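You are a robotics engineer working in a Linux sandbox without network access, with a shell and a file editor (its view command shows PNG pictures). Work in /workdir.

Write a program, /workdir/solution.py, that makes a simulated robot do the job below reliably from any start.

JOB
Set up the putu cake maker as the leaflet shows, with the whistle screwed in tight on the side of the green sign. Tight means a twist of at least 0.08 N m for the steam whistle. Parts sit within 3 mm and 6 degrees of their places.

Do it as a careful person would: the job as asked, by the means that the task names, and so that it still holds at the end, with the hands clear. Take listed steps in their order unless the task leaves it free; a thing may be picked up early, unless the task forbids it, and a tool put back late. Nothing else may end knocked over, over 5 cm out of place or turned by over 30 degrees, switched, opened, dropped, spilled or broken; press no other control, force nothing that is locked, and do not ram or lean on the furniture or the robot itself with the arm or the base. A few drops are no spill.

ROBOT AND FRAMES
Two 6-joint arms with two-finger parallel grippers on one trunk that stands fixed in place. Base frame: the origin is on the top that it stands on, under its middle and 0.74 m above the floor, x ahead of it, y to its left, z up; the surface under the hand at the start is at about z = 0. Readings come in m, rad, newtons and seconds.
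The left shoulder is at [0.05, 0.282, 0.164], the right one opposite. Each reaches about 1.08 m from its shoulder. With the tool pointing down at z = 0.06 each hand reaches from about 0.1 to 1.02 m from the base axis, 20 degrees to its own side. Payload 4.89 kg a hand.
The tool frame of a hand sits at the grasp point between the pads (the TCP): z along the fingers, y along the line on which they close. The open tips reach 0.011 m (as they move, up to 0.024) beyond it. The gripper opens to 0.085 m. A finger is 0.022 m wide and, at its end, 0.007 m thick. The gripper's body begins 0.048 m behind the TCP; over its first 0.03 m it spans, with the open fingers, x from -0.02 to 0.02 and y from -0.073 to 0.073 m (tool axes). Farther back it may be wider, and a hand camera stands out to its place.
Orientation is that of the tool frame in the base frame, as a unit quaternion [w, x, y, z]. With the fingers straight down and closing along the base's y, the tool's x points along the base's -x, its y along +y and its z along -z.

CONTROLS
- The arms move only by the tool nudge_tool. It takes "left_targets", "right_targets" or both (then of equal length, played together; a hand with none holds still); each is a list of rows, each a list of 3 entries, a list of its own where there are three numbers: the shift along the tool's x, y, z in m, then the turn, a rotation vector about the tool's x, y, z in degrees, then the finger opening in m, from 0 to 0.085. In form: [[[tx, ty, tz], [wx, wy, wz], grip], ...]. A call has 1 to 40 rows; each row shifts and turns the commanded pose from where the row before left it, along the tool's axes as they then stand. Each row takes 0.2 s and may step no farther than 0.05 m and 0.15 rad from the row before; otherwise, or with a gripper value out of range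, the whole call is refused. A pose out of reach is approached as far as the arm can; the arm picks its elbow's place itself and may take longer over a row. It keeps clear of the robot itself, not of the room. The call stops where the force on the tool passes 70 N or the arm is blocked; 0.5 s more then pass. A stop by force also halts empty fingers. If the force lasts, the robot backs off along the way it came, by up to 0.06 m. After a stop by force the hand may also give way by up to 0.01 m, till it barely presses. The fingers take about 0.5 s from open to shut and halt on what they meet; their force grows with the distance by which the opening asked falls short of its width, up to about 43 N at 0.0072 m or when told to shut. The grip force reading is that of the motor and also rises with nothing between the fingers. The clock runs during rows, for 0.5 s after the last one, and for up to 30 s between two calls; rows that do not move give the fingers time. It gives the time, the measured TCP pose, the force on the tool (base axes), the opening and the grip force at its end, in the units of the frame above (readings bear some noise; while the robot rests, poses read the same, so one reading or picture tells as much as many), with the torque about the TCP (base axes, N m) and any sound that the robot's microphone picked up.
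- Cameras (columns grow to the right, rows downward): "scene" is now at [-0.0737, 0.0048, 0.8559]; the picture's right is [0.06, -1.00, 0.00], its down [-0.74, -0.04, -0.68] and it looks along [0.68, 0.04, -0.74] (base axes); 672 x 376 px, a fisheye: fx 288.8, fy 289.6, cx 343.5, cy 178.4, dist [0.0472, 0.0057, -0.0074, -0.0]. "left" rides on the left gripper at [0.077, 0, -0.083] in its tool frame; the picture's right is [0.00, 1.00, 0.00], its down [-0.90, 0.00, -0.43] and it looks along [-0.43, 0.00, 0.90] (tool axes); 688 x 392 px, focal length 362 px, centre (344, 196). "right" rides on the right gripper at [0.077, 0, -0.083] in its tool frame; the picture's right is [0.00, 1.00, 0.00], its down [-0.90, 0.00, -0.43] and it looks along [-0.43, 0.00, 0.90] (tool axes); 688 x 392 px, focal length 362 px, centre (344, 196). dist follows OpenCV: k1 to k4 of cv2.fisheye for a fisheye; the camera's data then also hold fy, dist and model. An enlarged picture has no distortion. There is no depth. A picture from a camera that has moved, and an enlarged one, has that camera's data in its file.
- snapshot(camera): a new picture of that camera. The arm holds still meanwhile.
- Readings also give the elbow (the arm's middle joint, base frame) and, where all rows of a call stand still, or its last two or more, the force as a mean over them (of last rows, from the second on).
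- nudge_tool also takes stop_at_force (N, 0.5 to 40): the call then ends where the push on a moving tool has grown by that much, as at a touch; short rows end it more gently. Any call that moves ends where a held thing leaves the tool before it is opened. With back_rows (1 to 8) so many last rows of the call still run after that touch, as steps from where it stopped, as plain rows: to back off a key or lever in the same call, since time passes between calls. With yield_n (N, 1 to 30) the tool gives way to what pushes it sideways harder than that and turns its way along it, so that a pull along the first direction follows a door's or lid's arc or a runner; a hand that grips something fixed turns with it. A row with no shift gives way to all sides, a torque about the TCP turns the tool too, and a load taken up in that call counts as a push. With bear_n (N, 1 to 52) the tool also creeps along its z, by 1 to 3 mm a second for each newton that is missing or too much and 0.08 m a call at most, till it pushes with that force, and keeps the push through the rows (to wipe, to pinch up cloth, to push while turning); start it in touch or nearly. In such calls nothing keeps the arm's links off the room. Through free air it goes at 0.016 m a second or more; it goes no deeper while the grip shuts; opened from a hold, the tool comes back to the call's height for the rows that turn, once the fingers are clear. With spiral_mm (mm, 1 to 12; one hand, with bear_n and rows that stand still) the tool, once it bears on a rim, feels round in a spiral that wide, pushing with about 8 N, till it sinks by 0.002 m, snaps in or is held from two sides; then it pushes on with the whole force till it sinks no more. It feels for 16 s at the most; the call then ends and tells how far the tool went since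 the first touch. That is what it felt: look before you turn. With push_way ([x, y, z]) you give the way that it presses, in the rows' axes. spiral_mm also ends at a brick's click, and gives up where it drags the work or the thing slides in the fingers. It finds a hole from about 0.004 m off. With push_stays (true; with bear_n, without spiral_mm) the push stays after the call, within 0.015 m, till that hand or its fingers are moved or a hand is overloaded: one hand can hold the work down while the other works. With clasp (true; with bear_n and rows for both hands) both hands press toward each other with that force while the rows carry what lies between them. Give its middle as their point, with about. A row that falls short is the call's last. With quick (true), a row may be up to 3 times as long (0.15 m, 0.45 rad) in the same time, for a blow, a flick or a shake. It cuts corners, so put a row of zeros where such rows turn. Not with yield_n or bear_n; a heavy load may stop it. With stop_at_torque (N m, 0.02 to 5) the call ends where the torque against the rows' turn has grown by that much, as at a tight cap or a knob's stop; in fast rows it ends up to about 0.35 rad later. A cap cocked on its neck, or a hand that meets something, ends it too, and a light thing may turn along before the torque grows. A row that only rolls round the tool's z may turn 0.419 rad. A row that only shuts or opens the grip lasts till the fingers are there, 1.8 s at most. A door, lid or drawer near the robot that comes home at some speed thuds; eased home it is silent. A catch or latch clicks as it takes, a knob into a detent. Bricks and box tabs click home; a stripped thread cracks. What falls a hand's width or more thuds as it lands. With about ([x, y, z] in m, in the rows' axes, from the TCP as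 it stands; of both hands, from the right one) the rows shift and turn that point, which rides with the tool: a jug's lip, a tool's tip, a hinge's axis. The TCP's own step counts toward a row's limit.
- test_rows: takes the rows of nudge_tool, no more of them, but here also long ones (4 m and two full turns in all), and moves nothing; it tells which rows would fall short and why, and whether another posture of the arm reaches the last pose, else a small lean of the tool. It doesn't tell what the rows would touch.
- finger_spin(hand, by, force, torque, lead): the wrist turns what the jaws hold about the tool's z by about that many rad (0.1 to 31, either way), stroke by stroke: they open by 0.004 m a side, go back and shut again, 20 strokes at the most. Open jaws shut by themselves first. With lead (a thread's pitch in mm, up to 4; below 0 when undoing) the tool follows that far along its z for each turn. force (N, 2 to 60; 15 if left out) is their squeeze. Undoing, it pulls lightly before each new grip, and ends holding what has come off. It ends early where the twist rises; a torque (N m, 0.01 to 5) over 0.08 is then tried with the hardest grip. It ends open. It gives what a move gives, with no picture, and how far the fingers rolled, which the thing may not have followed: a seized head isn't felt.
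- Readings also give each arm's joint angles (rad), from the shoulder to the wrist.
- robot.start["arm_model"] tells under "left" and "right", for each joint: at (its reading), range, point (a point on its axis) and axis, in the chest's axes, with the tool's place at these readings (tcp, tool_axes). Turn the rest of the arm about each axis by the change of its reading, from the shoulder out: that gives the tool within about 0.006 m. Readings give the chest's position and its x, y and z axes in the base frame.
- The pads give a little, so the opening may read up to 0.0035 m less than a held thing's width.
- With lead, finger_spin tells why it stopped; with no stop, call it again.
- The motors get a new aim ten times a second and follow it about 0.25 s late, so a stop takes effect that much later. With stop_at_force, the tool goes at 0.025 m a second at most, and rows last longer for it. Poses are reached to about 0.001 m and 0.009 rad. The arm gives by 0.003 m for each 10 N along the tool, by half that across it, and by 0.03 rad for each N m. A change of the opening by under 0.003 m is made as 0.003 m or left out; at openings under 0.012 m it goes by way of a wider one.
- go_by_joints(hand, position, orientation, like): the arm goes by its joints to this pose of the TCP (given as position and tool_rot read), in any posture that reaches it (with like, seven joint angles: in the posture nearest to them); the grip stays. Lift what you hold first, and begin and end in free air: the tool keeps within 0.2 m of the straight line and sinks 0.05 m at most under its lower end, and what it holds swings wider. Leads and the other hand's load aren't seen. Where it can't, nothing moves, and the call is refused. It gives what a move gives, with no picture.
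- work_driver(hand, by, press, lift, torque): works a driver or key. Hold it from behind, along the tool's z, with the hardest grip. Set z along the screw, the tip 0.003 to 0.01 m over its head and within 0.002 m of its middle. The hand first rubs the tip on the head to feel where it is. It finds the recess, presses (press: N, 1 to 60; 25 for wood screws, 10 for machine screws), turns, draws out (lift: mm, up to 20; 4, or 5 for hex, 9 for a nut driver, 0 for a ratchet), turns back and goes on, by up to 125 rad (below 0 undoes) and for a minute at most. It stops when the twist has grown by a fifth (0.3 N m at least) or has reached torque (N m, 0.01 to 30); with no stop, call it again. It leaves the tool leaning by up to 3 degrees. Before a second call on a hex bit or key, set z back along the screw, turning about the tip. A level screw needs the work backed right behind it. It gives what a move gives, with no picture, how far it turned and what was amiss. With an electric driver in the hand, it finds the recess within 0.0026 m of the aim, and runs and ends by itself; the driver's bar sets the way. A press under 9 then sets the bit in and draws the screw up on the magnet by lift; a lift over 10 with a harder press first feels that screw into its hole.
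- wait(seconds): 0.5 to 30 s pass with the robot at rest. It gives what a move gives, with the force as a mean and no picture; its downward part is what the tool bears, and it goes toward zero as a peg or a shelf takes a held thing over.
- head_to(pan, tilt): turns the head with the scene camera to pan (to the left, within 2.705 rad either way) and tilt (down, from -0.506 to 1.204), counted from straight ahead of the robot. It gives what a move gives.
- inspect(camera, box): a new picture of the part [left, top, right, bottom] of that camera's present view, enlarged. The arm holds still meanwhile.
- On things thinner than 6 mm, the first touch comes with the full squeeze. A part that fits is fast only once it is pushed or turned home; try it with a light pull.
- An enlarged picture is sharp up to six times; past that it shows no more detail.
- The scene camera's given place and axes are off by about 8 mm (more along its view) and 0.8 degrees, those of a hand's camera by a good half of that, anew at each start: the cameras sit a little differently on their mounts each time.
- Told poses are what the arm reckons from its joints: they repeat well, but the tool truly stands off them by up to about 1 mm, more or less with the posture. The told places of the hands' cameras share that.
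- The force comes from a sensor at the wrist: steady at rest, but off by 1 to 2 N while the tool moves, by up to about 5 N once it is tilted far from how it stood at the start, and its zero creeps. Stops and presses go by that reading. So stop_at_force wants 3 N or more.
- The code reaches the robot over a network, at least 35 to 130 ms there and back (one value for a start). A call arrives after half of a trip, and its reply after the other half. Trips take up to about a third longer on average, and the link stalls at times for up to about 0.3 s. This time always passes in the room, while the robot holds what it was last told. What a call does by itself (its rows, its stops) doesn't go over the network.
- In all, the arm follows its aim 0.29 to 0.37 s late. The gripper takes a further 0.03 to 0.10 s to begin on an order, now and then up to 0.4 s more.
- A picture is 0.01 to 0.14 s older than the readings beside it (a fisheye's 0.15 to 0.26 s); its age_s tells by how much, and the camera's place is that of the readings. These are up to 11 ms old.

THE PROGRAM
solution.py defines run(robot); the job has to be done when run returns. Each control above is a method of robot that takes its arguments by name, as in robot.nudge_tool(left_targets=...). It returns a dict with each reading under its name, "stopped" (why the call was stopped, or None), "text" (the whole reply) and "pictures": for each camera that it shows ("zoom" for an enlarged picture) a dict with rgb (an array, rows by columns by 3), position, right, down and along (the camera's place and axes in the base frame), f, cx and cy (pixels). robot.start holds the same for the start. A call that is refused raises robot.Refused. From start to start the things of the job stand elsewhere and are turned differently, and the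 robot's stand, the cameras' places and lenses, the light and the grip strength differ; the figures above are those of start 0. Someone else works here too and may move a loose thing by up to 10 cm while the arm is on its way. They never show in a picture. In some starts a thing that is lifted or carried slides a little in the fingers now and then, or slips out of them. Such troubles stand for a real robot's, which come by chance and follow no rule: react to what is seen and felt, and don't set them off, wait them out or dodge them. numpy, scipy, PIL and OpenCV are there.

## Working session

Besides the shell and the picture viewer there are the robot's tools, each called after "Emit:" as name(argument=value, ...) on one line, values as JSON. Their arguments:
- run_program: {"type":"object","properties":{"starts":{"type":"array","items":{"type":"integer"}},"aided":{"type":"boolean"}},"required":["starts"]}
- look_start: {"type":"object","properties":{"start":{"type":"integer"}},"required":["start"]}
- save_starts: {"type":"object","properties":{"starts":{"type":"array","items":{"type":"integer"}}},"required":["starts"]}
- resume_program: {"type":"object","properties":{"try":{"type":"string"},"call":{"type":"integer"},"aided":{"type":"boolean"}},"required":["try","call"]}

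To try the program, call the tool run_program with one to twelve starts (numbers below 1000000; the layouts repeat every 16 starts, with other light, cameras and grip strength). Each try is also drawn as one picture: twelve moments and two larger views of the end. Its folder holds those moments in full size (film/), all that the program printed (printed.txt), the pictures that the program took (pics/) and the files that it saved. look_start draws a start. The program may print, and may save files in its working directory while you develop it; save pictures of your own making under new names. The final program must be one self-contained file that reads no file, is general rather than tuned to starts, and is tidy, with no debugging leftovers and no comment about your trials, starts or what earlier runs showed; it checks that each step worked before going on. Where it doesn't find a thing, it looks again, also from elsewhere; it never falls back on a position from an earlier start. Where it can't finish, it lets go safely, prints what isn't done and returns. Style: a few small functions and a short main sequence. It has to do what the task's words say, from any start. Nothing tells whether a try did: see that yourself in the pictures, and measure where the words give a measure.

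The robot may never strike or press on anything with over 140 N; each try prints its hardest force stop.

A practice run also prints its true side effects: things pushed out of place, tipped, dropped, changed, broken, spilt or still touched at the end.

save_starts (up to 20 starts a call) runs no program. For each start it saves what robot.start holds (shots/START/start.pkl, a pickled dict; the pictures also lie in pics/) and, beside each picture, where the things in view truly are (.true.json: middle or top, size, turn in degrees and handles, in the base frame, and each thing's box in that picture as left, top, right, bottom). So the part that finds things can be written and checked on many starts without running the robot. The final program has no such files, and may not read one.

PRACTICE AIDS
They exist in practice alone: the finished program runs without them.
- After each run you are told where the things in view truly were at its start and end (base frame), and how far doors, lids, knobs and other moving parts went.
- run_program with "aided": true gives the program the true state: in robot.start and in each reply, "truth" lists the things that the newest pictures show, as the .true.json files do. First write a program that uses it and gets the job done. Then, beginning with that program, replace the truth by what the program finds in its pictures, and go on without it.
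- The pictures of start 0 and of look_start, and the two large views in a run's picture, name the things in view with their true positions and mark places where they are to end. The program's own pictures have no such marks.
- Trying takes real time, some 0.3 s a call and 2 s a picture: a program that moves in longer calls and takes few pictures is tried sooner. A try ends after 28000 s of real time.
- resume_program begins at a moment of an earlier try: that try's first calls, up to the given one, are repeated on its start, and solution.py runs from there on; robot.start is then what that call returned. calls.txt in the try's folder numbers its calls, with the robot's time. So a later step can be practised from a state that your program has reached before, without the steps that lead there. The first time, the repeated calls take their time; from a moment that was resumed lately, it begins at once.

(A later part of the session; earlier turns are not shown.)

Emit:
run_program(starts=[324,325,326,327,328,329,330,331,332,333,334,335])

```text
start 324: the program ran to its end; ended at 731 s after 381 calls; force stops 0; side effects: none; picture: runs/047_start324/film.png
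truly, at the start (base frame, m): putu boiler middle [0.165, -0.199, 0.049], turned 5.0 degrees; boiler lid middle [0.437, -0.151, 0.03], turned -89.0 degrees; steam nozzle middle [0.17, 0.071, 0.032], turned -43.0 degrees; brass strainer middle [0.229, 0.191, 0.023], turned 37.0 degrees; putu bamboo mould middle [0.23, -0.411, 0.042], turned -4.0 degrees; steam nozzle middle [0.329, 0.227, 0.032], turned -147.0 degrees; brass strainer middle [0.371, 0.09, 0.023], turned 141.0 degrees; putu bamboo mould middle [0.356, -0.443, 0.042], turned -91.0 degrees; steam nozzle middle [0.33, -0.03, 0.032], turned -7.0 degrees; brass strainer middle [0.36, 0.159, 0.023], turned 15.0 degrees; putu bamboo mould middle [0.343, -0.355, 0.042], turned 27.0 degrees; steam nozzle middle [0.496, 0.057, 0.027], turned 48.0 degrees; brass strainer middle [0.46, 0.196, 0.023], turned 119.0 degrees; putu bamboo mould middle [0.32, -0.516, 0.042], turned -72.0 degrees; steam whistle middle [0.307, -0.463, 0.049], turned -89.0 degrees; putu cake maker leaflet middle [0.635, 0.11, 0.133], turned -90.0 degrees
truly, at the end (base frame, m): putu boiler middle [0.207, -0.161, 0.05], turned 4.0 degrees; boiler lid middle [0.206, -0.161, 0.095], turned 4.0 degrees; steam nozzle middle [0.1, -0.169, 0.096], turned -39.0 degrees; brass strainer middle [0.161, -0.164, 0.115], turned 16.0 degrees; putu bamboo mould middle [0.1, -0.169, 0.136], turned 30.0 degrees; steam nozzle middle [0.249, -0.158, 0.096], turned -143.0 degrees; brass strainer middle [0.1, -0.17, 0.115], turned 58.0 degrees; putu bamboo mould middle [0.25, -0.158, 0.136], turned -87.0 degrees; steam nozzle middle [0.162, -0.164, 0.096], turned -48.0 degrees; brass strainer middle [0.311, -0.154, 0.115], turned 14.0 degrees; putu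 bamboo mould middle [0.161, -0.164, 0.136], turned 32.0 degrees; steam nozzle middle [0.311, -0.153, 0.096], turned -7.0 degrees; brass strainer middle [0.249, -0.158, 0.115], turned 127.0 degrees; putu bamboo mould middle [0.311, -0.153, 0.136], turned -53.0 degrees; steam whistle middle [0.209, -0.201, 0.111], turned -37.0 degrees
The putu cake maker is set up.

start 325: the program ran to its end; ended at 744 s after 368 calls; force stops 0; side effects: none; picture: runs/047_start325/film.png
truly, at the start (base frame, m): putu boiler middle [0.241, -0.15, 0.05], turned -104.0 degrees; boiler lid middle [0.43, -0.13, 0.03], turned -90.0 degrees; steam nozzle middle [0.22, 0.075, 0.034], turned -90.0 degrees; brass strainer middle [0.187, 0.172, 0.023], turned 151.0 degrees; steam nozzle middle [0.441, 0.234, 0.032], turned 88.0 degrees; brass strainer middle [0.296, 0.16, 0.023], turned -90.0 degrees; putu bamboo mould middle [0.282, -0.39, 0.042], turned 147.0 degrees; steam nozzle middle [0.415, 0.05, 0.033], turned 97.0 degrees; brass strainer middle [0.346, 0.227, 0.023], turned 98.0 degrees; putu bamboo mould middle [0.327, -0.484, 0.042], turned 83.0 degrees; steam nozzle middle [0.494, 0.054, 0.032], turned 54.0 degrees; brass strainer middle [0.364, 0.143, 0.023], turned -112.0 degrees; putu bamboo mould middle [0.466, -0.383, 0.042], turned 75.0 degrees; steam whistle middle [0.295, -0.44, 0.049], turned -90.0 degrees; putu cake maker leaflet middle [0.635, 0.11, 0.133], turned -90.0 degrees
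truly, at the end (base frame, m): putu boiler middle [0.254, -0.136, 0.05], turned -104.0 degrees; boiler lid middle [0.253, -0.135, 0.095], turned -104.0 degrees; steam nozzle middle [0.278, -0.032, 0.096], turned -58.0 degrees; brass strainer middle [0.241, -0.178, 0.115], turned 46.0 degrees; putu bamboo mould middle [0.279, -0.032, 0.136], turned 108.0 degrees; steam nozzle middle [0.228, -0.238, 0.096], turned -30.0 degrees; brass strainer middle [0.279, -0.032, 0.115], turned -89.0 degrees; putu bamboo mould middle [0.264, -0.092, 0.136], turned 178.0 degrees; steam nozzle middle [0.263, -0.092, 0.096], turned 145.0 degrees; brass strainer middle [0.227, -0.238, 0.115], turned -19.0 degrees; putu bamboo mould middle [0.227, -0.239, 0.136], turned 144.0 degrees; steam nozzle middle [0.242, -0.177, 0.096], turned -4.0 degrees; brass strainer middle [0.263, -0.092, 0.115], turned -110.0 degrees; putu bamboo mould middle [0.242, -0.177, 0.136], turned 77.0 degrees; steam whistle middle [0.214, -0.125, 0.111], turned -39.0 degrees
The putu cake maker is set up.

start 326: the program ran to its end; ended at 737 s after 382 calls; force stops 0; side effects: none; picture: runs/047_start326/film.png
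truly, at the start (base frame, m): putu boiler middle [0.276, -0.178, 0.05], turned -90.0 degrees; boiler lid middle [0.517, -0.3, 0.029], turned -172.0 degrees; steam nozzle middle [0.176, 0.036, 0.032], turned 127.0 degrees; brass strainer middle [0.19, 0.178, 0.023], turned -35.0 degrees; steam nozzle middle [0.418, -0.154, 0.032], turned -148.0 degrees; brass strainer middle [0.334, 0.205, 0.023], turned 53.0 degrees; putu bamboo mould middle [0.332, -0.386, 0.042], turned 12.0 degrees; steam nozzle middle [0.31, 0.093, 0.032], turned 104.0 degrees; brass strainer middle [0.467, 0.183, 0.023], turned 158.0 degrees; putu bamboo mould middle [0.283, -0.571, 0.042], turned 105.0 degrees; steam nozzle middle [0.469, -0.072, 0.032], turned 45.0 degrees; brass strainer middle [0.417, 0.096, 0.023], turned 119.0 degrees; putu bamboo mould middle [0.408, -0.428, 0.042], turned 43.0 degrees; putu cake maker leaflet middle [0.632, 0.018, 0.133], turned -90.0 degrees
truly, at the end (base frame, m): putu boiler middle [0.276, -0.178, 0.05], turned -90.0 degrees; boiler lid middle [0.276, -0.179, 0.095], turned -90.0 degrees; steam nozzle middle [0.275, -0.072, 0.096], turned 127.0 degrees; brass strainer middle [0.275, -0.135, 0.115], turned -136.0 degrees; putu bamboo mould middle [0.276, -0.223, 0.136], turned 150.0 degrees; steam nozzle middle [0.275, -0.135, 0.096], turned -88.0 degrees; brass strainer middle [0.276, -0.223, 0.115], turned 56.0 degrees; putu bamboo mould middle [0.274, -0.073, 0.136], turned 46.0 degrees; steam nozzle middle [0.276, -0.285, 0.096], turned 43.0 degrees; brass strainer middle [0.275, -0.285, 0.115], turned 158.0 degrees; putu bamboo mould middle [0.275, -0.285, 0.136], turned -180.0 degrees; steam nozzle middle [0.276, -0.223, 0.096], turned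 -1.0 degrees; brass strainer middle [0.275, -0.073, 0.115], turned 122.0 degrees; putu bamboo mould middle [0.275, -0.134, 0.136], turned -1.0 degrees; steam whistle middle [0.236, -0.179, 0.111], turned -73.0 degrees
Mishap: the fingers missed the mould.
The putu cake maker is set up.

start 327: the program ran to its end; ended at 671 s after 342 calls; force stops 0; side effects: none; picture: runs/047_start327/film.png
truly, at the start (base frame, m): putu boiler middle [0.228, -0.073, 0.05], turned -73.0 degrees; boiler lid middle [0.489, -0.172, 0.03], turned 7.0 degrees; steam nozzle middle [0.185, 0.272, 0.032], turned -108.0 degrees; brass strainer middle [0.24, 0.159, 0.023], turned -133.0 degrees; putu bamboo mould middle [0.17, -0.309, 0.042], turned -107.0 degrees; steam nozzle middle [0.468, 0.153, 0.032], turned -149.0 degrees; brass strainer middle [0.338, 0.257, 0.023], turned 104.0 degrees; putu bamboo mould middle [0.345, -0.461, 0.042], turned -61.0 degrees; steam nozzle middle [0.423, -0.048, 0.032], turned 118.0 degrees; brass strainer middle [0.402, 0.064, 0.023], turned -177.0 degrees; putu bamboo mould middle [0.458, -0.374, 0.042], turned 142.0 degrees; steam nozzle middle [0.474, 0.074, 0.032], turned 91.0 degrees; brass strainer middle [0.469, 0.273, 0.023], turned -158.0 degrees; putu bamboo mould middle [0.39, -0.388, 0.042], turned -162.0 degrees; steam whistle middle [0.284, -0.411, 0.049], turned -91.0 degrees; putu cake maker leaflet middle [0.631, 0.149, 0.133], turned -90.0 degrees
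truly, at the end (base frame, m): putu boiler middle [0.229, -0.072, 0.05], turned -74.0 degrees; boiler lid middle [0.229, -0.073, 0.095], turned -74.0 degrees; steam nozzle middle [0.259, -0.174, 0.096], turned 27.0 degrees; brass strainer middle [0.2, 0.029, 0.115], turned -76.0 degrees; putu bamboo mould middle [0.199, 0.029, 0.136], turned -150.0 degrees; steam nozzle middle [0.242, -0.114, 0.096], turned -179.0 degrees; brass strainer middle [0.241, -0.114, 0.115], turned 104.0 degrees; putu bamboo mould middle [0.258, -0.174, 0.136], turned -90.0 degrees; steam nozzle middle [0.199, 0.029, 0.096], turned 121.0 degrees; brass strainer middle [0.216, -0.03, 0.115], turned -83.0 degrees; putu bamboo mould middle [0.241, -0.114, 0.136], turned 143.0 degrees; steam nozzle middle [0.217, -0.03, 0.096], turned 30.0 degrees; brass strainer middle [0.258, -0.174, 0.115], turned -157.0 degrees; putu bamboo mould middle [0.217, -0.029, 0.136], turned 167.0 degrees; steam whistle middle [0.191, -0.084, 0.111], turned -75.0 degrees
The putu cake maker is set up.

start 328: the program ran to its end; ended at 678 s after 355 calls; force stops 0; side effects: none; picture: runs/047_start328/film.png
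truly, at the start (base frame, m): putu boiler middle [0.215, -0.054, 0.05], turned -120.0 degrees; boiler lid middle [0.437, -0.046, 0.03], turned -90.0 degrees; steam nozzle middle [0.19, 0.22, 0.032], turned -13.0 degrees; putu bamboo mould middle [0.227, -0.311, 0.042], turned -96.0 degrees; steam nozzle middle [0.406, 0.227, 0.032], turned -66.0 degrees; brass strainer middle [0.422, 0.337, 0.023], turned 5.0 degrees; putu bamboo mould middle [0.325, -0.444, 0.042], turned -31.0 degrees; steam nozzle middle [0.38, 0.16, 0.034], turned -90.0 degrees; brass strainer middle [0.334, 0.242, 0.023], turned 82.0 degrees; putu bamboo mould middle [0.505, -0.324, 0.042], turned 163.0 degrees; steam nozzle middle [0.456, 0.159, 0.034], turned -90.0 degrees; brass strainer middle [0.475, 0.248, 0.023], turned -178.0 degrees; putu bamboo mould middle [0.384, -0.221, 0.042], turned -127.0 degrees; steam whistle middle [0.3, -0.355, 0.049], turned -90.0 degrees; blue work board middle [0.342, -0.045, 0.014], turned -90.0 degrees; putu cake maker leaflet middle [0.63, 0.194, 0.133], turned -91.0 degrees
truly, at the end (base frame, m): putu boiler middle [0.215, -0.054, 0.05], turned -120.0 degrees; boiler lid middle [0.215, -0.054, 0.095], turned -120.0 degrees; steam nozzle middle [0.237, -0.016, 0.096], turned 32.0 degrees; brass strainer middle [0.237, -0.016, 0.115], turned 19.0 degrees; putu bamboo mould middle [0.237, -0.016, 0.136], turned -96.0 degrees; steam nozzle middle [0.163, -0.147, 0.096], turned -155.0 degrees; brass strainer middle [0.162, -0.147, 0.115], turned -84.0 degrees; putu bamboo mould middle [0.192, -0.092, 0.136], turned -30.0 degrees; steam nozzle middle [0.268, 0.038, 0.096], turned -105.0 degrees; brass strainer middle [0.267, 0.038, 0.115], turned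 80.0 degrees; putu bamboo mould middle [0.163, -0.147, 0.136], turned 180.0 degrees; steam nozzle middle [0.193, -0.092, 0.096], turned -45.0 degrees; brass strainer middle [0.192, -0.092, 0.115], turned -176.0 degrees; putu bamboo mould middle [0.267, 0.038, 0.136], turned -127.0 degrees; steam whistle middle [0.181, -0.034, 0.111], turned -102.0 degrees
The putu cake maker is set up.

start 329: the program ran to its end; ended at 732 s after 371 calls; force stops 0; side effects: none; picture: runs/047_start329/film.png
truly, at the start (base frame, m): putu boiler middle [0.198, -0.049, 0.05], turned -119.0 degrees; boiler lid middle [0.444, -0.029, 0.03], turned 79.0 degrees; brass strainer middle [0.173, 0.262, 0.023], turned -179.0 degrees; putu bamboo mould middle [0.167, -0.313, 0.042], turned -102.0 degrees; steam nozzle middle [0.319, 0.237, 0.032], turned 9.0 degrees; brass strainer middle [0.485, 0.178, 0.023], turned 85.0 degrees; putu bamboo mould middle [0.285, -0.439, 0.042], turned 147.0 degrees; steam nozzle middle [0.372, 0.175, 0.034], turned -90.0 degrees; brass strainer middle [0.357, 0.304, 0.023], turned -31.0 degrees; putu bamboo mould middle [0.305, -0.259, 0.042], turned 67.0 degrees; steam nozzle middle [0.468, 0.277, 0.032], turned -133.0 degrees; brass strainer middle [0.482, 0.35, 0.023], turned 82.0 degrees; putu bamboo mould middle [0.393, -0.259, 0.042], turned 127.0 degrees; steam whistle middle [0.295, -0.34, 0.049], turned -90.0 degrees; putu cake maker leaflet middle [0.635, 0.21, 0.133], turned -90.0 degrees; blue work board middle [0.335, -0.03, 0.014], turned -90.0 degrees
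truly, at the end (base frame, m): putu boiler middle [0.198, -0.049, 0.05], turned -119.0 degrees; boiler lid middle [0.198, -0.048, 0.095], turned -119.0 degrees; steam nozzle middle [0.178, -0.087, 0.096], turned 94.0 degrees; brass strainer middle [0.147, -0.141, 0.115], turned -57.0 degrees; putu bamboo mould middle [0.178, -0.087, 0.136], turned -132.0 degrees; steam nozzle middle [0.219, -0.01, 0.096], turned 40.0 degrees; putu bamboo mould middle [0.147, -0.141, 0.136], turned 178.0 degrees; steam nozzle middle [0.249, 0.044, 0.096], turned -89.0 degrees; putu bamboo mould middle [0.249, 0.044, 0.136], turned 69.0 degrees; steam nozzle middle [0.147, -0.141, 0.096], turned 138.0 degrees; brass strainer middle [0.178, -0.087, 0.115], turned 79.0 degrees; putu bamboo mould middle [0.219, -0.01, 0.136], turned 144.0 degrees; steam whistle middle [0.163, -0.029, 0.111], turned -102.0 degrees
The putu cake maker is set up.

start 330: the program ran to its end; ended at 691 s after 351 calls; force stops 0; side effects: none; picture: runs/047_start330/film.png
truly, at the start (base frame, m): putu boiler middle [0.224, -0.198, 0.05], turned -84.0 degrees; boiler lid middle [0.419, -0.218, 0.03], turned 96.0 degrees; steam nozzle middle [0.233, 0.032, 0.032], turned 67.0 degrees; brass strainer middle [0.188, 0.141, 0.023], turned -139.0 degrees; putu bamboo mould middle [0.259, -0.515, 0.042], turned -133.0 degrees; steam nozzle middle [0.463, -0.035, 0.033], turned 143.0 degrees; brass strainer middle [0.321, 0.089, 0.023], turned -4.0 degrees; putu bamboo mould middle [0.408, -0.568, 0.042], turned -138.0 degrees; steam nozzle middle [0.386, 0.06, 0.032], turned -116.0 degrees; brass strainer middle [0.38, 0.129, 0.023], turned 63.0 degrees; putu bamboo mould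 middle [0.468, -0.529, 0.042], turned 1.0 degrees; steam nozzle middle [0.458, 0.155, 0.032], turned -173.0 degrees; brass strainer middle [0.301, 0.152, 0.023], turned -151.0 degrees; putu bamboo mould middle [0.456, -0.45, 0.042], turned 87.0 degrees; putu cake maker leaflet middle [0.635, 0.01, 0.133], turned -90.0 degrees; blue work board middle [0.343, -0.217, 0.014], turned -89.0 degrees
truly, at the end (base frame, m): putu boiler middle [0.276, -0.198, 0.05], turned -84.0 degrees; boiler lid middle [0.276, -0.198, 0.095], turned -84.0 degrees; steam nozzle middle [0.265, -0.093, 0.096], turned 72.0 degrees; brass strainer middle [0.287, -0.303, 0.115], turned -137.0 degrees; putu bamboo mould middle [0.271, -0.154, 0.136], turned -158.0 degrees; steam nozzle middle [0.272, -0.155, 0.096], turned -147.0 degrees; brass strainer middle [0.266, -0.093, 0.115], turned -1.0 degrees; putu bamboo mould middle [0.287, -0.303, 0.136], turned -176.0 degrees; steam nozzle middle [0.28, -0.242, 0.096], turned -155.0 degrees; brass strainer middle [0.272, -0.155, 0.115], turned 67.0 degrees; putu bamboo mould middle [0.28, -0.242, 0.136], turned 6.0 degrees; steam nozzle middle [0.286, -0.303, 0.096], turned 149.0 degrees; brass strainer middle [0.28, -0.242, 0.115], turned -142.0 degrees; putu bamboo mould middle [0.265, -0.094, 0.136], turned 93.0 degrees; steam whistle middle [0.236, -0.202, 0.111], turned -81.0 degrees
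The putu cake maker is set up.

start 331: the program ran to its end; ended at 650 s after 343 calls; force stops 0; side effects: none; picture: runs/047_start331/film.png
truly, at the start (base frame, m): putu boiler middle [0.275, -0.13, 0.05], turned -90.0 degrees; boiler lid middle [0.43, -0.13, 0.03], turned -90.0 degrees; steam nozzle middle [0.254, 0.227, 0.032], turned -99.0 degrees; brass strainer middle [0.178, 0.09, 0.023], turned 173.0 degrees; putu bamboo mould middle [0.227, -0.384, 0.042], turned -116.0 degrees; steam nozzle middle [0.296, 0.075, 0.034], turned -90.0 degrees; brass strainer middle [0.357, 0.14, 0.023], turned -76.0 degrees; putu bamboo mould middle [0.502, -0.406, 0.042], turned -96.0 degrees; steam nozzle middle [0.358, 0.217, 0.032], turned 96.0 degrees; brass strainer middle [0.469, 0.236, 0.023], turned 174.0 degrees; putu bamboo mould middle [0.395, -0.46, 0.042], turned -78.0 degrees; steam nozzle middle [0.448, 0.075, 0.034], turned -90.0 degrees; brass strainer middle [0.486, 0.164, 0.023], turned 108.0 degrees; putu bamboo mould middle [0.426, -0.382, 0.042], turned -173.0 degrees; steam whistle middle [0.295, -0.44, 0.049], turned -90.0 degrees; putu cake maker leaflet middle [0.627, 0.107, 0.133], turned -90.0 degrees
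truly, at the end (base frame, m): putu boiler middle [0.275, -0.13, 0.05], turned -90.0 degrees; boiler lid middle [0.276, -0.131, 0.095], turned -90.0 degrees; steam nozzle middle [0.275, -0.236, 0.096], turned -69.0 degrees; brass strainer middle [0.277, -0.025, 0.115], turned 171.0 degrees; putu bamboo mould middle [0.277, -0.025, 0.136], turned -147.0 degrees; steam nozzle middle [0.276, -0.025, 0.096], turned -149.0 degrees; brass strainer middle [0.276, -0.088, 0.115], turned -76.0 degrees; putu bamboo mould middle [0.275, -0.237, 0.136], turned -51.0 degrees; steam nozzle middle [0.275, -0.175, 0.096], turned 52.0 degrees; brass strainer middle [0.275, -0.236, 0.115], turned 174.0 degrees; putu bamboo mould middle [0.276, -0.174, 0.136], turned -77.0 degrees; steam nozzle middle [0.276, -0.087, 0.096], turned -30.0 degrees; brass strainer middle [0.275, -0.174, 0.115], turned 107.0 degrees; putu bamboo mould middle [0.276, -0.088, 0.136], turned -128.0 degrees; steam whistle middle [0.236, -0.131, 0.111], turned -72.0 degrees
The putu cake maker is set up.

start 332: the program ran to its end; ended at 835 s after 442 calls; force stops 0; side effects: none; picture: runs/047_start332/film.png
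truly, at the start (base frame, m): putu boiler middle [0.167, -0.044, 0.05], turned 82.0 degrees; boiler lid middle [0.43, -0.03, 0.03], turned -90.0 degrees; brass strainer middle [0.212, 0.222, 0.023], turned 135.0 degrees; putu bamboo mould middle [0.273, -0.254, 0.042], turned 9.0 degrees; steam nozzle middle [0.296, 0.175, 0.034], turned -90.0 degrees; brass strainer middle [0.402, 0.284, 0.023], turned -37.0 degrees; putu bamboo mould middle [0.372, -0.408, 0.042], turned 177.0 degrees; steam nozzle middle [0.488, 0.242, 0.032], turned 164.0 degrees; brass strainer middle [0.391, 0.211, 0.023], turned 108.0 degrees; putu bamboo mould middle [0.391, -0.271, 0.042], turned -81.0 degrees; steam nozzle middle [0.498, 0.335, 0.032], turned 14.0 degrees; brass strainer middle [0.339, 0.344, 0.023], turned -72.0 degrees; putu bamboo mould middle [0.477, -0.305, 0.042], turned -170.0 degrees; steam whistle middle [0.295, -0.34, 0.049], turned -90.0 degrees; blue work board middle [0.335, -0.03, 0.014], turned -90.0 degrees; putu cake maker leaflet middle [0.635, 0.21, 0.133], turned -90.0 degrees
truly, at the end (base frame, m): putu boiler middle [0.202, -0.044, 0.05], turned 82.0 degrees; boiler lid middle [0.202, -0.044, 0.095], turned 82.0 degrees; steam nozzle middle [0.196, -0.088, 0.096], turned 149.0 degrees; brass strainer middle [0.216, 0.061, 0.115], turned 21.0 degrees; putu bamboo mould middle [0.187, -0.149, 0.136], turned -14.0 degrees; steam nozzle middle [0.188, -0.149, 0.096], turned -88.0 degrees; brass strainer middle [0.195, -0.088, 0.115], turned -42.0 degrees; putu bamboo mould middle [0.217, 0.061, 0.136], turned -146.0 degrees; steam nozzle middle [0.208, 0.0, 0.096], turned -128.0 degrees; brass strainer middle [0.187, -0.149, 0.115], turned 162.0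 degrees; putu bamboo mould middle [0.196, -0.088, 0.136], turned -43.0 degrees; steam nozzle middle [0.217, 0.061, 0.096], turned 51.0 degrees; brass strainer middle [0.207, 0.0, 0.115], turned -73.0 degrees; putu bamboo mould middle [0.208, 0.001, 0.136], turned -178.0 degrees; steam whistle middle [0.242, -0.05, 0.111], turned -93.0 degrees
Mishap: the fingers missed the strainer.
Mishap: the mould doesn't sit.
The putu cake maker is set up.

start 333: the program ran to its end; ended at 732 s after 365 calls; force stops 0; side effects: none; picture: runs/047_start333/film.png
truly, at the start (base frame, m): putu boiler middle [0.226, -0.059, 0.05], turned -121.0 degrees; boiler lid middle [0.43, -0.03, 0.03], turned -90.0 degrees; steam nozzle middle [0.22, 0.175, 0.034], turned -90.0 degrees; putu bamboo mould middle [0.216, -0.303, 0.042], turned -128.0 degrees; steam nozzle middle [0.297, 0.356, 0.032], turned -91.0 degrees; brass strainer middle [0.49, 0.267, 0.023], turned -15.0 degrees; putu bamboo mould middle [0.298, -0.424, 0.042], turned 147.0 degrees; steam nozzle middle [0.487, 0.334, 0.032], turned -75.0 degrees; brass strainer middle [0.375, 0.231, 0.023], turned -176.0 degrees; putu bamboo mould middle [0.393, -0.347, 0.042], turned 132.0 degrees; steam nozzle middle [0.324, 0.132, 0.027], turned -120.0 degrees; brass strainer middle [0.493, 0.185, 0.023], turned 7.0 degrees; putu bamboo mould middle [0.546, -0.404, 0.019], turned -97.0 degrees; steam whistle middle [0.295, -0.34, 0.049], turned -90.0 degrees; putu cake maker leaflet middle [0.629, 0.178, 0.133], turned -89.0 degrees; blue work board middle [0.335, -0.03, 0.014], turned -90.0 degrees
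truly, at the end (base frame, m): putu boiler middle [0.226, -0.059, 0.05], turned -121.0 degrees; boiler lid middle [0.227, -0.059, 0.095], turned -121.0 degrees; steam nozzle middle [0.28, 0.032, 0.096], turned -91.0 degrees; brass strainer middle [0.203, -0.097, 0.115], turned -27.0 degrees; putu bamboo mould middle [0.279, 0.032, 0.136], turned 22.0 degrees; steam nozzle middle [0.249, -0.02, 0.096], turned -61.0 degrees; brass strainer middle [0.172, -0.15, 0.115], turned -104.0 degrees; putu bamboo mould middle [0.203, -0.096, 0.136], turned 146.0 degrees; steam nozzle middle [0.204, -0.096, 0.096], turned -31.0 degrees; putu bamboo mould middle [0.249, -0.02, 0.136], turned 148.0 degrees; steam nozzle middle [0.173, -0.15, 0.096], turned -76.0 degrees; brass strainer middle [0.249, -0.02, 0.115], turned 9.0 degrees; putu bamboo mould middle [0.172, -0.15, 0.136], turned 89.0 degrees; steam whistle middle [0.192, -0.038, 0.111], turned -105.0 degrees
The putu cake maker is set up.

start 334: the program ran to its end; ended at 751 s after 370 calls; force stops 0; side effects: none; picture: runs/047_start334/film.png
truly, at the start (base frame, m): putu boiler middle [0.129, -0.192, 0.047], turned -5.0 degrees; boiler lid middle [0.428, -0.037, 0.03], turned -91.0 degrees; steam nozzle middle [0.26, 0.327, 0.032], turned 89.0 degrees; putu bamboo mould middle [0.205, -0.308, 0.042], turned -136.0 degrees; steam nozzle middle [0.296, 0.169, 0.034], turned -91.0 degrees; brass strainer middle [0.377, 0.31, 0.023], turned -31.0 degrees; putu bamboo mould middle [0.305, -0.444, 0.042], turned -138.0 degrees; steam nozzle middle [0.385, 0.129, 0.029], turned -167.0 degrees; brass strainer middle [0.303, 0.242, 0.023], turned -23.0 degrees; putu bamboo mould middle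 [0.341, -0.321, 0.042], turned -127.0 degrees; steam nozzle middle [0.492, 0.179, 0.027], turned 50.0 degrees; brass strainer middle [0.482, 0.256, 0.023], turned 97.0 degrees; putu bamboo mould middle [0.428, -0.29, 0.042], turned -163.0 degrees; steam whistle middle [0.29, -0.346, 0.049], turned -91.0 degrees; blue work board middle [0.333, -0.036, 0.014], turned -91.0 degrees; putu cake maker leaflet middle [0.625, 0.215, 0.133], turned -90.0 degrees
truly, at the end (base frame, m): putu boiler middle [0.199, -0.179, 0.05], turned -6.0 degrees; boiler lid middle [0.199, -0.178, 0.095], turned -6.0 degrees; steam nozzle middle [0.154, -0.173, 0.096], turned -22.0 degrees; brass strainer middle [0.303, -0.187, 0.115], turned 98.0 degrees; putu bamboo mould middle [0.094, -0.167, 0.136], turned -97.0 degrees; steam nozzle middle [0.094, -0.167, 0.096], turned -96.0 degrees; brass strainer middle [0.154, -0.173, 0.115], turned -39.0 degrees; putu bamboo mould middle [0.303, -0.188, 0.136], turned -143.0 degrees; steam nozzle middle [0.242, -0.182, 0.096], turned -5.0 degrees; putu bamboo mould middle [0.154, -0.173, 0.136], turned -119.0 degrees; steam nozzle middle [0.303, -0.188, 0.096], turned -18.0 degrees; brass strainer middle [0.241, -0.181, 0.115], turned 94.0 degrees; putu bamboo mould middle [0.242, -0.181, 0.136], turned -169.0 degrees; steam whistle middle [0.195, -0.218, 0.111], turned -65.0 degrees
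The putu cake maker is set up.

start 335: the program ran to its end; ended at 798 s after 397 calls; force stops 0; side effects: none; picture: runs/047_start335/film.png
truly, at the start (base frame, m): putu boiler middle [0.198, -0.19, 0.05], turned 140.0 degrees; boiler lid middle [0.532, -0.191, 0.028], turned -171.0 degrees; steam nozzle middle [0.23, 0.274, 0.032], turned -144.0 degrees; brass strainer middle [0.155, 0.239, 0.019], turned 64.0 degrees; putu bamboo mould middle [0.191, -0.39, 0.042], turned 118.0 degrees; steam nozzle middle [0.341, 0.277, 0.032], turned -163.0 degrees; brass strainer middle [0.494, 0.01, 0.023], turned -148.0 degrees; putu bamboo mould middle [0.411, -0.33, 0.042], turned 156.0 degrees; steam nozzle middle [0.385, 0.172, 0.027], turned 180.0 degrees; brass strainer middle [0.47, 0.163, 0.023], turned -49.0 degrees; putu bamboo mould middle [0.351, -0.448, 0.042], turned -21.0 degrees; steam nozzle middle [0.488, 0.288, 0.032], turned 32.0 degrees; brass strainer middle [0.485, 0.093, 0.023], turned 173.0 degrees; putu bamboo mould middle [0.492, -0.374, 0.042], turned -51.0 degrees; steam whistle middle [0.295, -0.39, 0.049], turned -90.0 degrees; putu cake maker leaflet middle [0.635, 0.16, 0.133], turned -90.0 degrees
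truly, at the end (base frame, m): putu boiler middle [0.198, -0.19, 0.05], turned 140.0 degrees; boiler lid middle [0.198, -0.19, 0.095], turned 140.0 degrees; steam nozzle middle [0.278, -0.258, 0.096], turned 86.0 degrees; brass strainer middle [0.116, -0.121, 0.115], turned -144.0 degrees; putu bamboo mould middle [0.232, -0.218, 0.136], turned 93.0 degrees; steam nozzle middle [0.231, -0.218, 0.096], turned 156.0 degrees; brass strainer middle [0.278, -0.258, 0.115], turned -138.0 degrees; putu bamboo mould middle [0.278, -0.257, 0.136], turned 161.0 degrees; steam nozzle middle [0.164, -0.161, 0.096], turned -108.0 degrees; brass strainer middle [0.164, -0.16, 0.115], turned 141.0 degrees; putu bamboo mould middle [0.164, -0.161, 0.136], turned -15.0 degrees; steam nozzle middle [0.117, -0.122, 0.096], turned -120.0 degrees; brass strainer middle [0.231, -0.217, 0.115], turned 151.0 degrees; putu bamboo mould middle [0.116, -0.121, 0.136], turned -46.0 degrees; steam whistle middle [0.223, -0.159, 0.111], turned -91.0 degrees
Mishap: the fingers missed the nozzle.
The putu cake maker is set up.
```

```bash
cd /workdir; cmp solution.py old/solution_ctx11b.py && echo same; ls runs | tail -15; for s in 329 333 334 332; do echo == $s; cat runs/047_start$s/printed.txt; ls runs/047_start$s/pics | wc -l; ls runs/047_start$s/pics | tail -45 | tr '\n' ' '; echo; done; cat mont.py
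```

```text
same
046_start318
046_start319
046_start320
047_start324
047_start325
047_start326
047_start327
047_start328
047_start329
047_start330
047_start331
047_start332
047_start333
047_start334
047_start335
== 329
The putu cake maker is set up.
168
282_zoom.png 285_zoom.json 285_zoom.png 293_zoom.json 293_zoom.png 301_zoom.json 301_zoom.png 306_zoom.json 306_zoom.png 314_zoom.json 314_zoom.png 322_zoom.json 322_zoom.png 325_zoom.json 325_zoom.png 333_zoom.json 333_zoom.png 341_zoom.json 341_zoom.png 344_zoom.json 344_zoom.png 352_zoom.json 352_zoom.png 360_zoom.json 360_zoom.png 363_zoom.json 363_zoom.png 371_zoom.json 371_zoom.png 379_zoom.json 379_zoom.png 382_zoom.json 382_zoom.png 390_zoom.json 390_zoom.png 398_zoom.json 398_zoom.png 403_zoom.json 403_zoom.png 406_zoom.json 406_zoom.png 411_zoom.json 411_zoom.png 414_zoom.json 414_zoom.png 
== 333
The putu cake maker is set up.
178
271_zoom.png 279_zoom.json 279_zoom.png 287_zoom.json 287_zoom.png 290_zoom.json 290_zoom.png 299_zoom.json 299_zoom.png 306_zoom.json 306_zoom.png 311_zoom.json 311_zoom.png 317_zoom.json 317_zoom.png 325_zoom.json 325_zoom.png 333_zoom.json 333_zoom.png 338_zoom.json 338_zoom.png 346_zoom.json 346_zoom.png 354_zoom.json 354_zoom.png 357_zoom.json 357_zoom.png 365_zoom.json 365_zoom.png 373_zoom.json 373_zoom.png 376_zoom.json 376_zoom.png 384_zoom.json 384_zoom.png 392_zoom.json 392_zoom.png 397_zoom.json 397_zoom.png 400_zoom.json 400_zoom.png 406_zoom.json 406_zoom.png 409_zoom.json 409_zoom.png 
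== 334
The putu cake maker is set up.
172
282_zoom.png 288_zoom.json 288_zoom.png 296_zoom.json 296_zoom.png 304_zoom.json 304_zoom.png 307_zoom.json 307_zoom.png 315_zoom.json 315_zoom.png 323_zoom.json 323_zoom.png 328_zoom.json 328_zoom.png 336_zoom.json 336_zoom.png 344_zoom.json 344_zoom.png 347_zoom.json 347_zoom.png 355_zoom.json 355_zoom.png 363_zoom.json 363_zoom.png 366_zoom.json 366_zoom.png 374_zoom.json 374_zoom.png 381_zoom.json 381_zoom.png 385_zoom.json 385_zoom.png 393_zoom.json 393_zoom.png 400_zoom.json 400_zoom.png 403_zoom.json 403_zoom.png 406_zoom.json 406_zoom.png 410_zoom.json 410_zoom.png 413_zoom.json 413_zoom.png 
== 332
Mishap: the fingers missed the strainer.
Mishap: the mould doesn't sit.
The putu cake maker is set up.
214
360_zoom.png 365_zoom.json 365_zoom.png 374_zoom.json 374_zoom.png 381_zoom.json 381_zoom.png 384_zoom.json 384_zoom.png 392_zoom.json 392_zoom.png 400_zoom.json 400_zoom.png 403_zoom.json 403_zoom.png 411_zoom.json 411_zoom.png 419_zoom.json 419_zoom.png 422_zoom.json 422_zoom.png 430_zoom.json 430_zoom.png 437_zoom.json 437_zoom.png 445_left.json 445_left.png 448_left.json 448_left.png 453_zoom.json 453_zoom.png 456_zoom.json 456_zoom.png 464_zoom.json 464_zoom.png 472_zoom.json 472_zoom.png 475_zoom.json 475_zoom.png 478_zoom.json 478_zoom.png 483_zoom.json 483_zoom.png 486_zoom.json 486_zoom.png 
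import sys, cv2, numpy as np
def mont(out, files, cols, scale=1.0, rot=False):
    ims=[cv2.imread(f) if isinstance(f,str) else f for f in files]
    if rot: ims=[cv2.rotate(i,cv2.ROTATE_180) for i in ims]
    ims=[cv2.resize(i,None,fx=scale,fy=scale,interpolation=cv2.INTER_AREA if scale<1 else cv2.INTER_CUBIC) for i in ims]
    h=max(i.shape[0] for i in ims); w=max(i.shape[1] for i in ims)
    rows=(len(ims)+cols-1)//cols
    M=np.zeros((rows*h,cols*w,3),np.uint8)
    for k,i in enumerate(ims):
        M[k//cols*h:k//cols*h+i.shape[0],k%cols*w:k%cols*w+i.shape[1]]=i
        if isinstance(files[k],str):
            cv2.putText(M,'/'.join(files[k].split('/')[-3::2]),(k%cols*w+3,k//cols*h+12),0,0.4,(0,255,255),1)
    cv2.imwrite(out,M)
if __name__=='__main__':
    mont(sys.argv[1], sys.argv[4:], int(sys.argv[2]), float(sys.argv[3]))
```

```bash
cd /workdir; for s in 329 333 334; do python mont.py v/chk$s.png 8 0.36 $(ls runs/047_start$s/pics/*_zoom.png | tail -40); done; ls runs/047_start329; ls runs/047_start329/film
```

```text
calls.txt
film
film.png
pics
printed.txt
solution.py
00_0s.png
01_30s.png
02_55s.png
03_86s.png
04_113s.png
05_146s.png
06_182s.png
07_289s.png
08_360s.png
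09_477s.png
10_594s.png
11_732s.png
```

View /workdir/v/chk329.png

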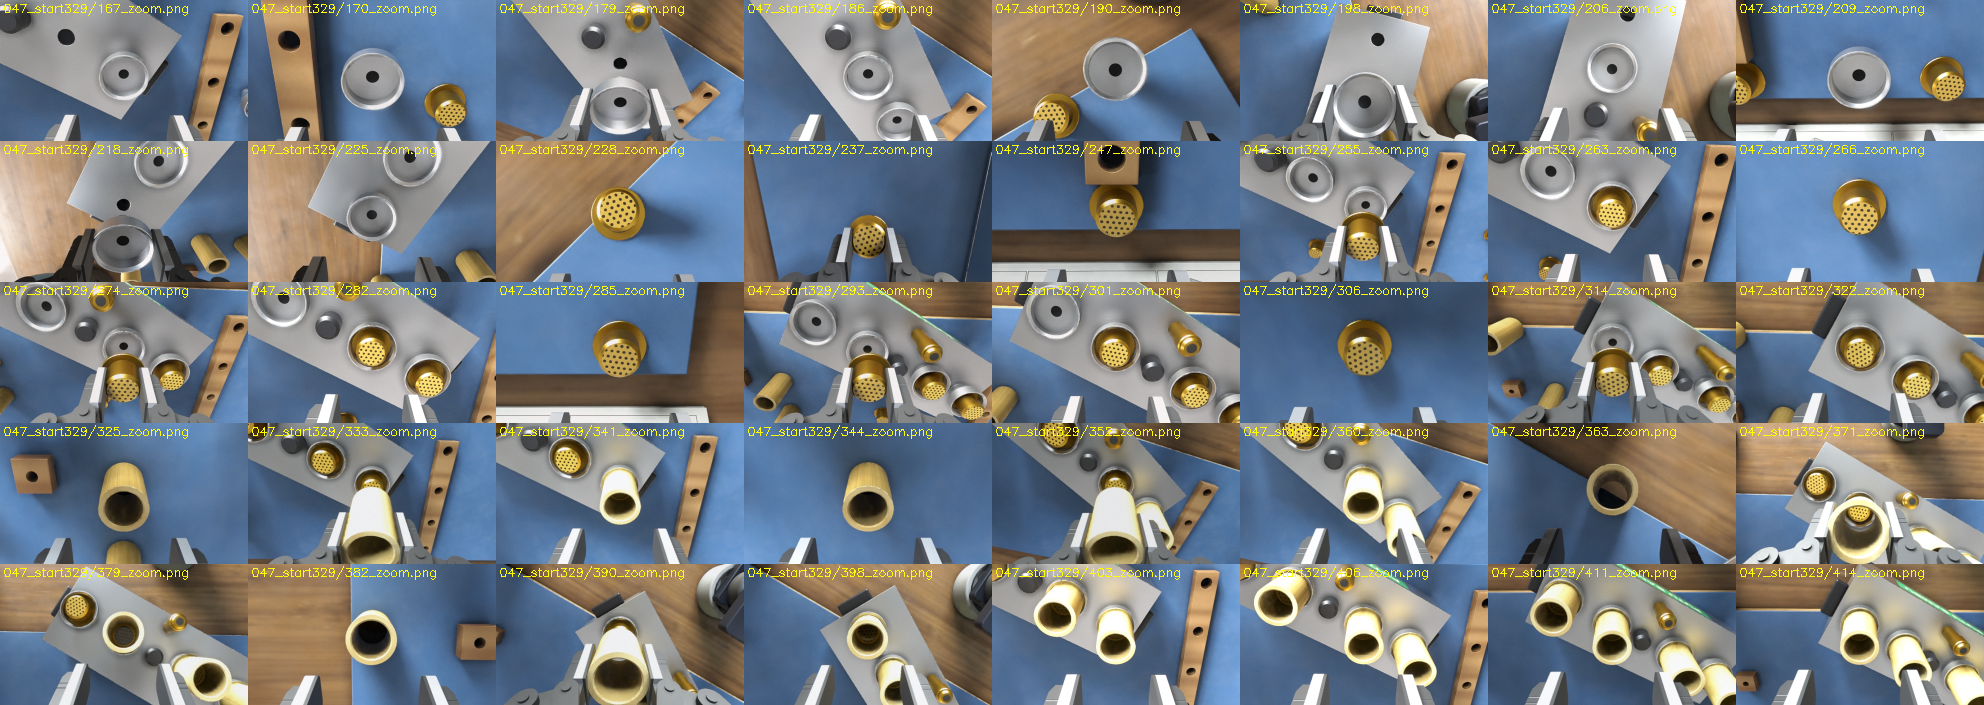

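View /workdir/v/chk333.png

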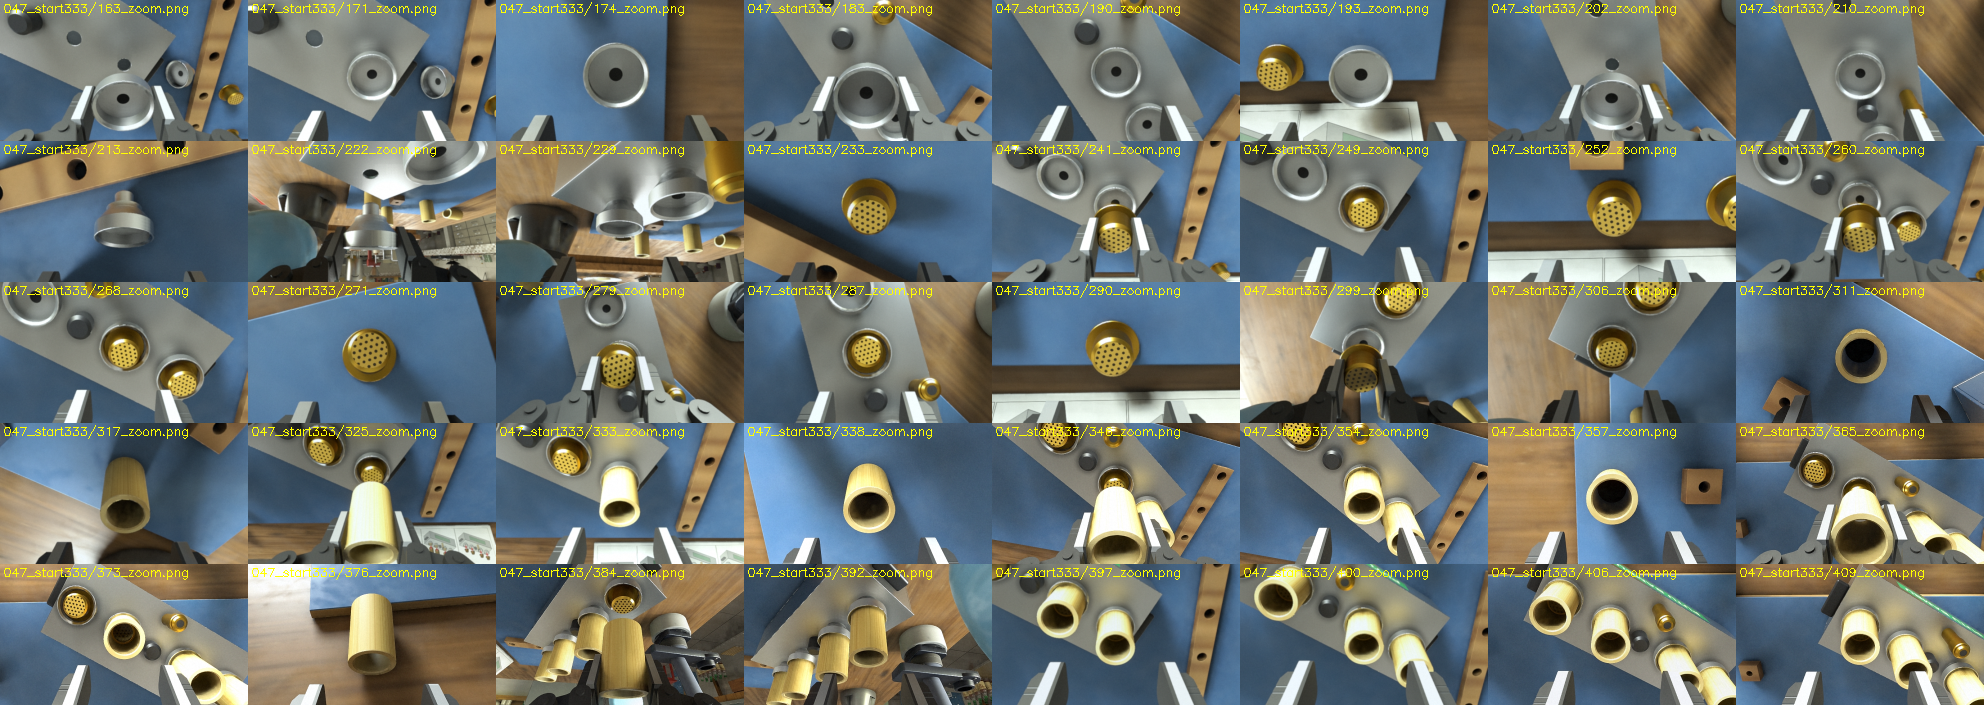

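View /workdir/v/chk334.png

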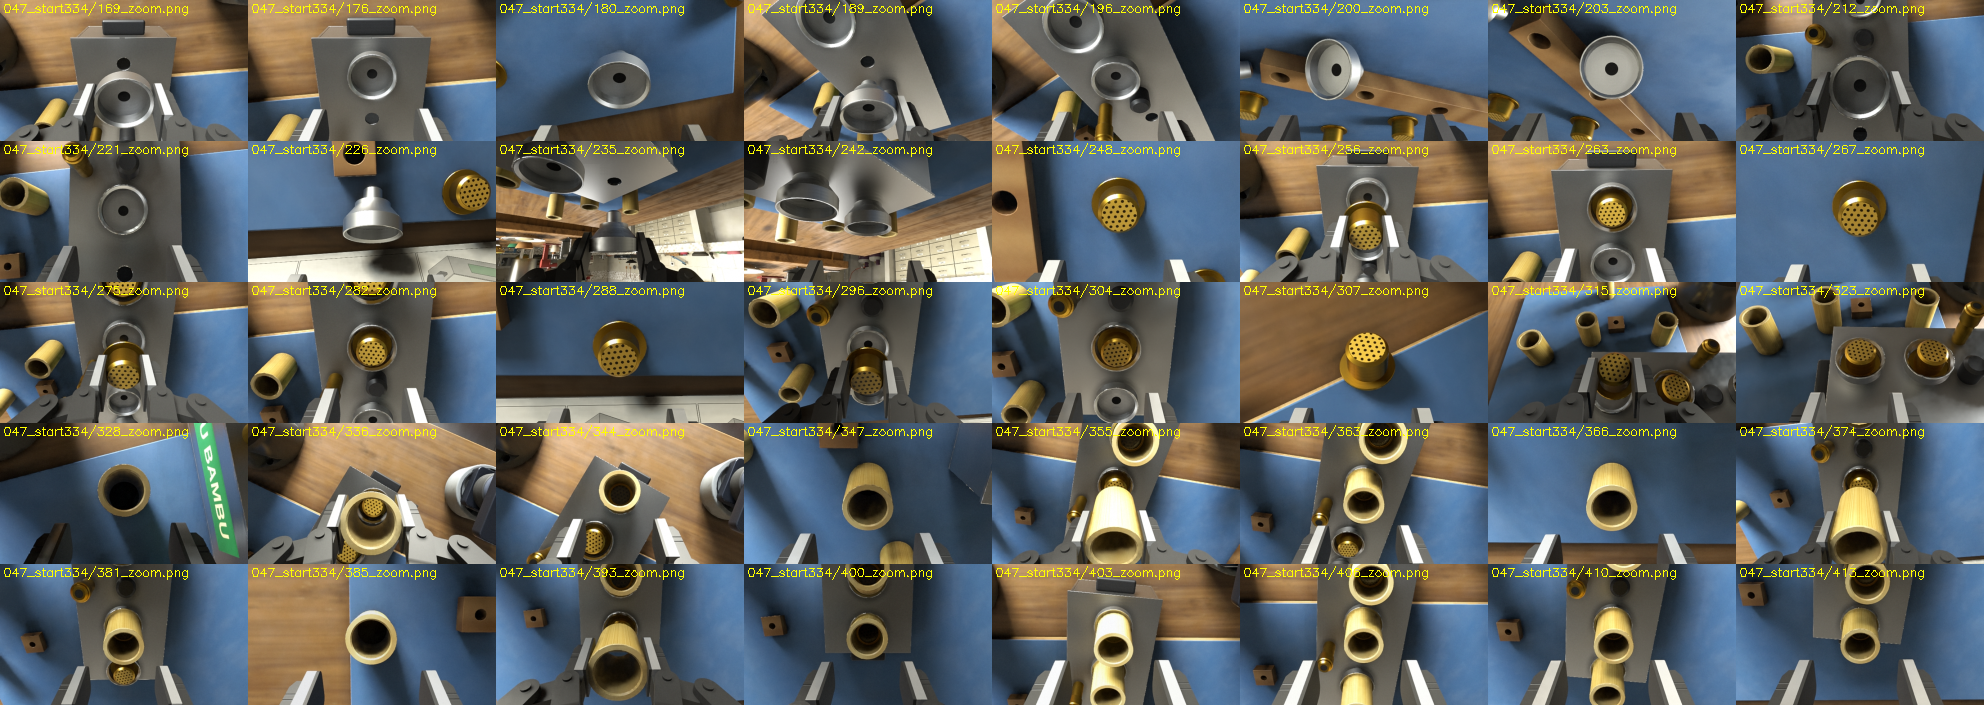

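```bash
cd /workdir; python mont.py v/chk332.png 6 0.47 $(ls runs/047_start332/pics/*.png | tail -24); sed -n '425,470p' runs/047_start332/calls.txt | cut -c1-200
```

```text
425 806.3 s nudge_tool
426 806.3 s inspect
427 808.3 s test_rows
428 811.0 s nudge_tool
429 811.0 s inspect
430 813.3 s test_rows
431 815.2 s nudge_tool
432 815.2 s inspect
433 817.5 s test_rows
434 821.2 s nudge_tool
435 821.3 s test_rows
436 825.2 s nudge_tool
437 825.2 s inspect
438 827.6 s test_rows
439 829.5 s nudge_tool
440 829.5 s inspect
441 831.7 s test_rows
442 835.3 s nudge_tool
```

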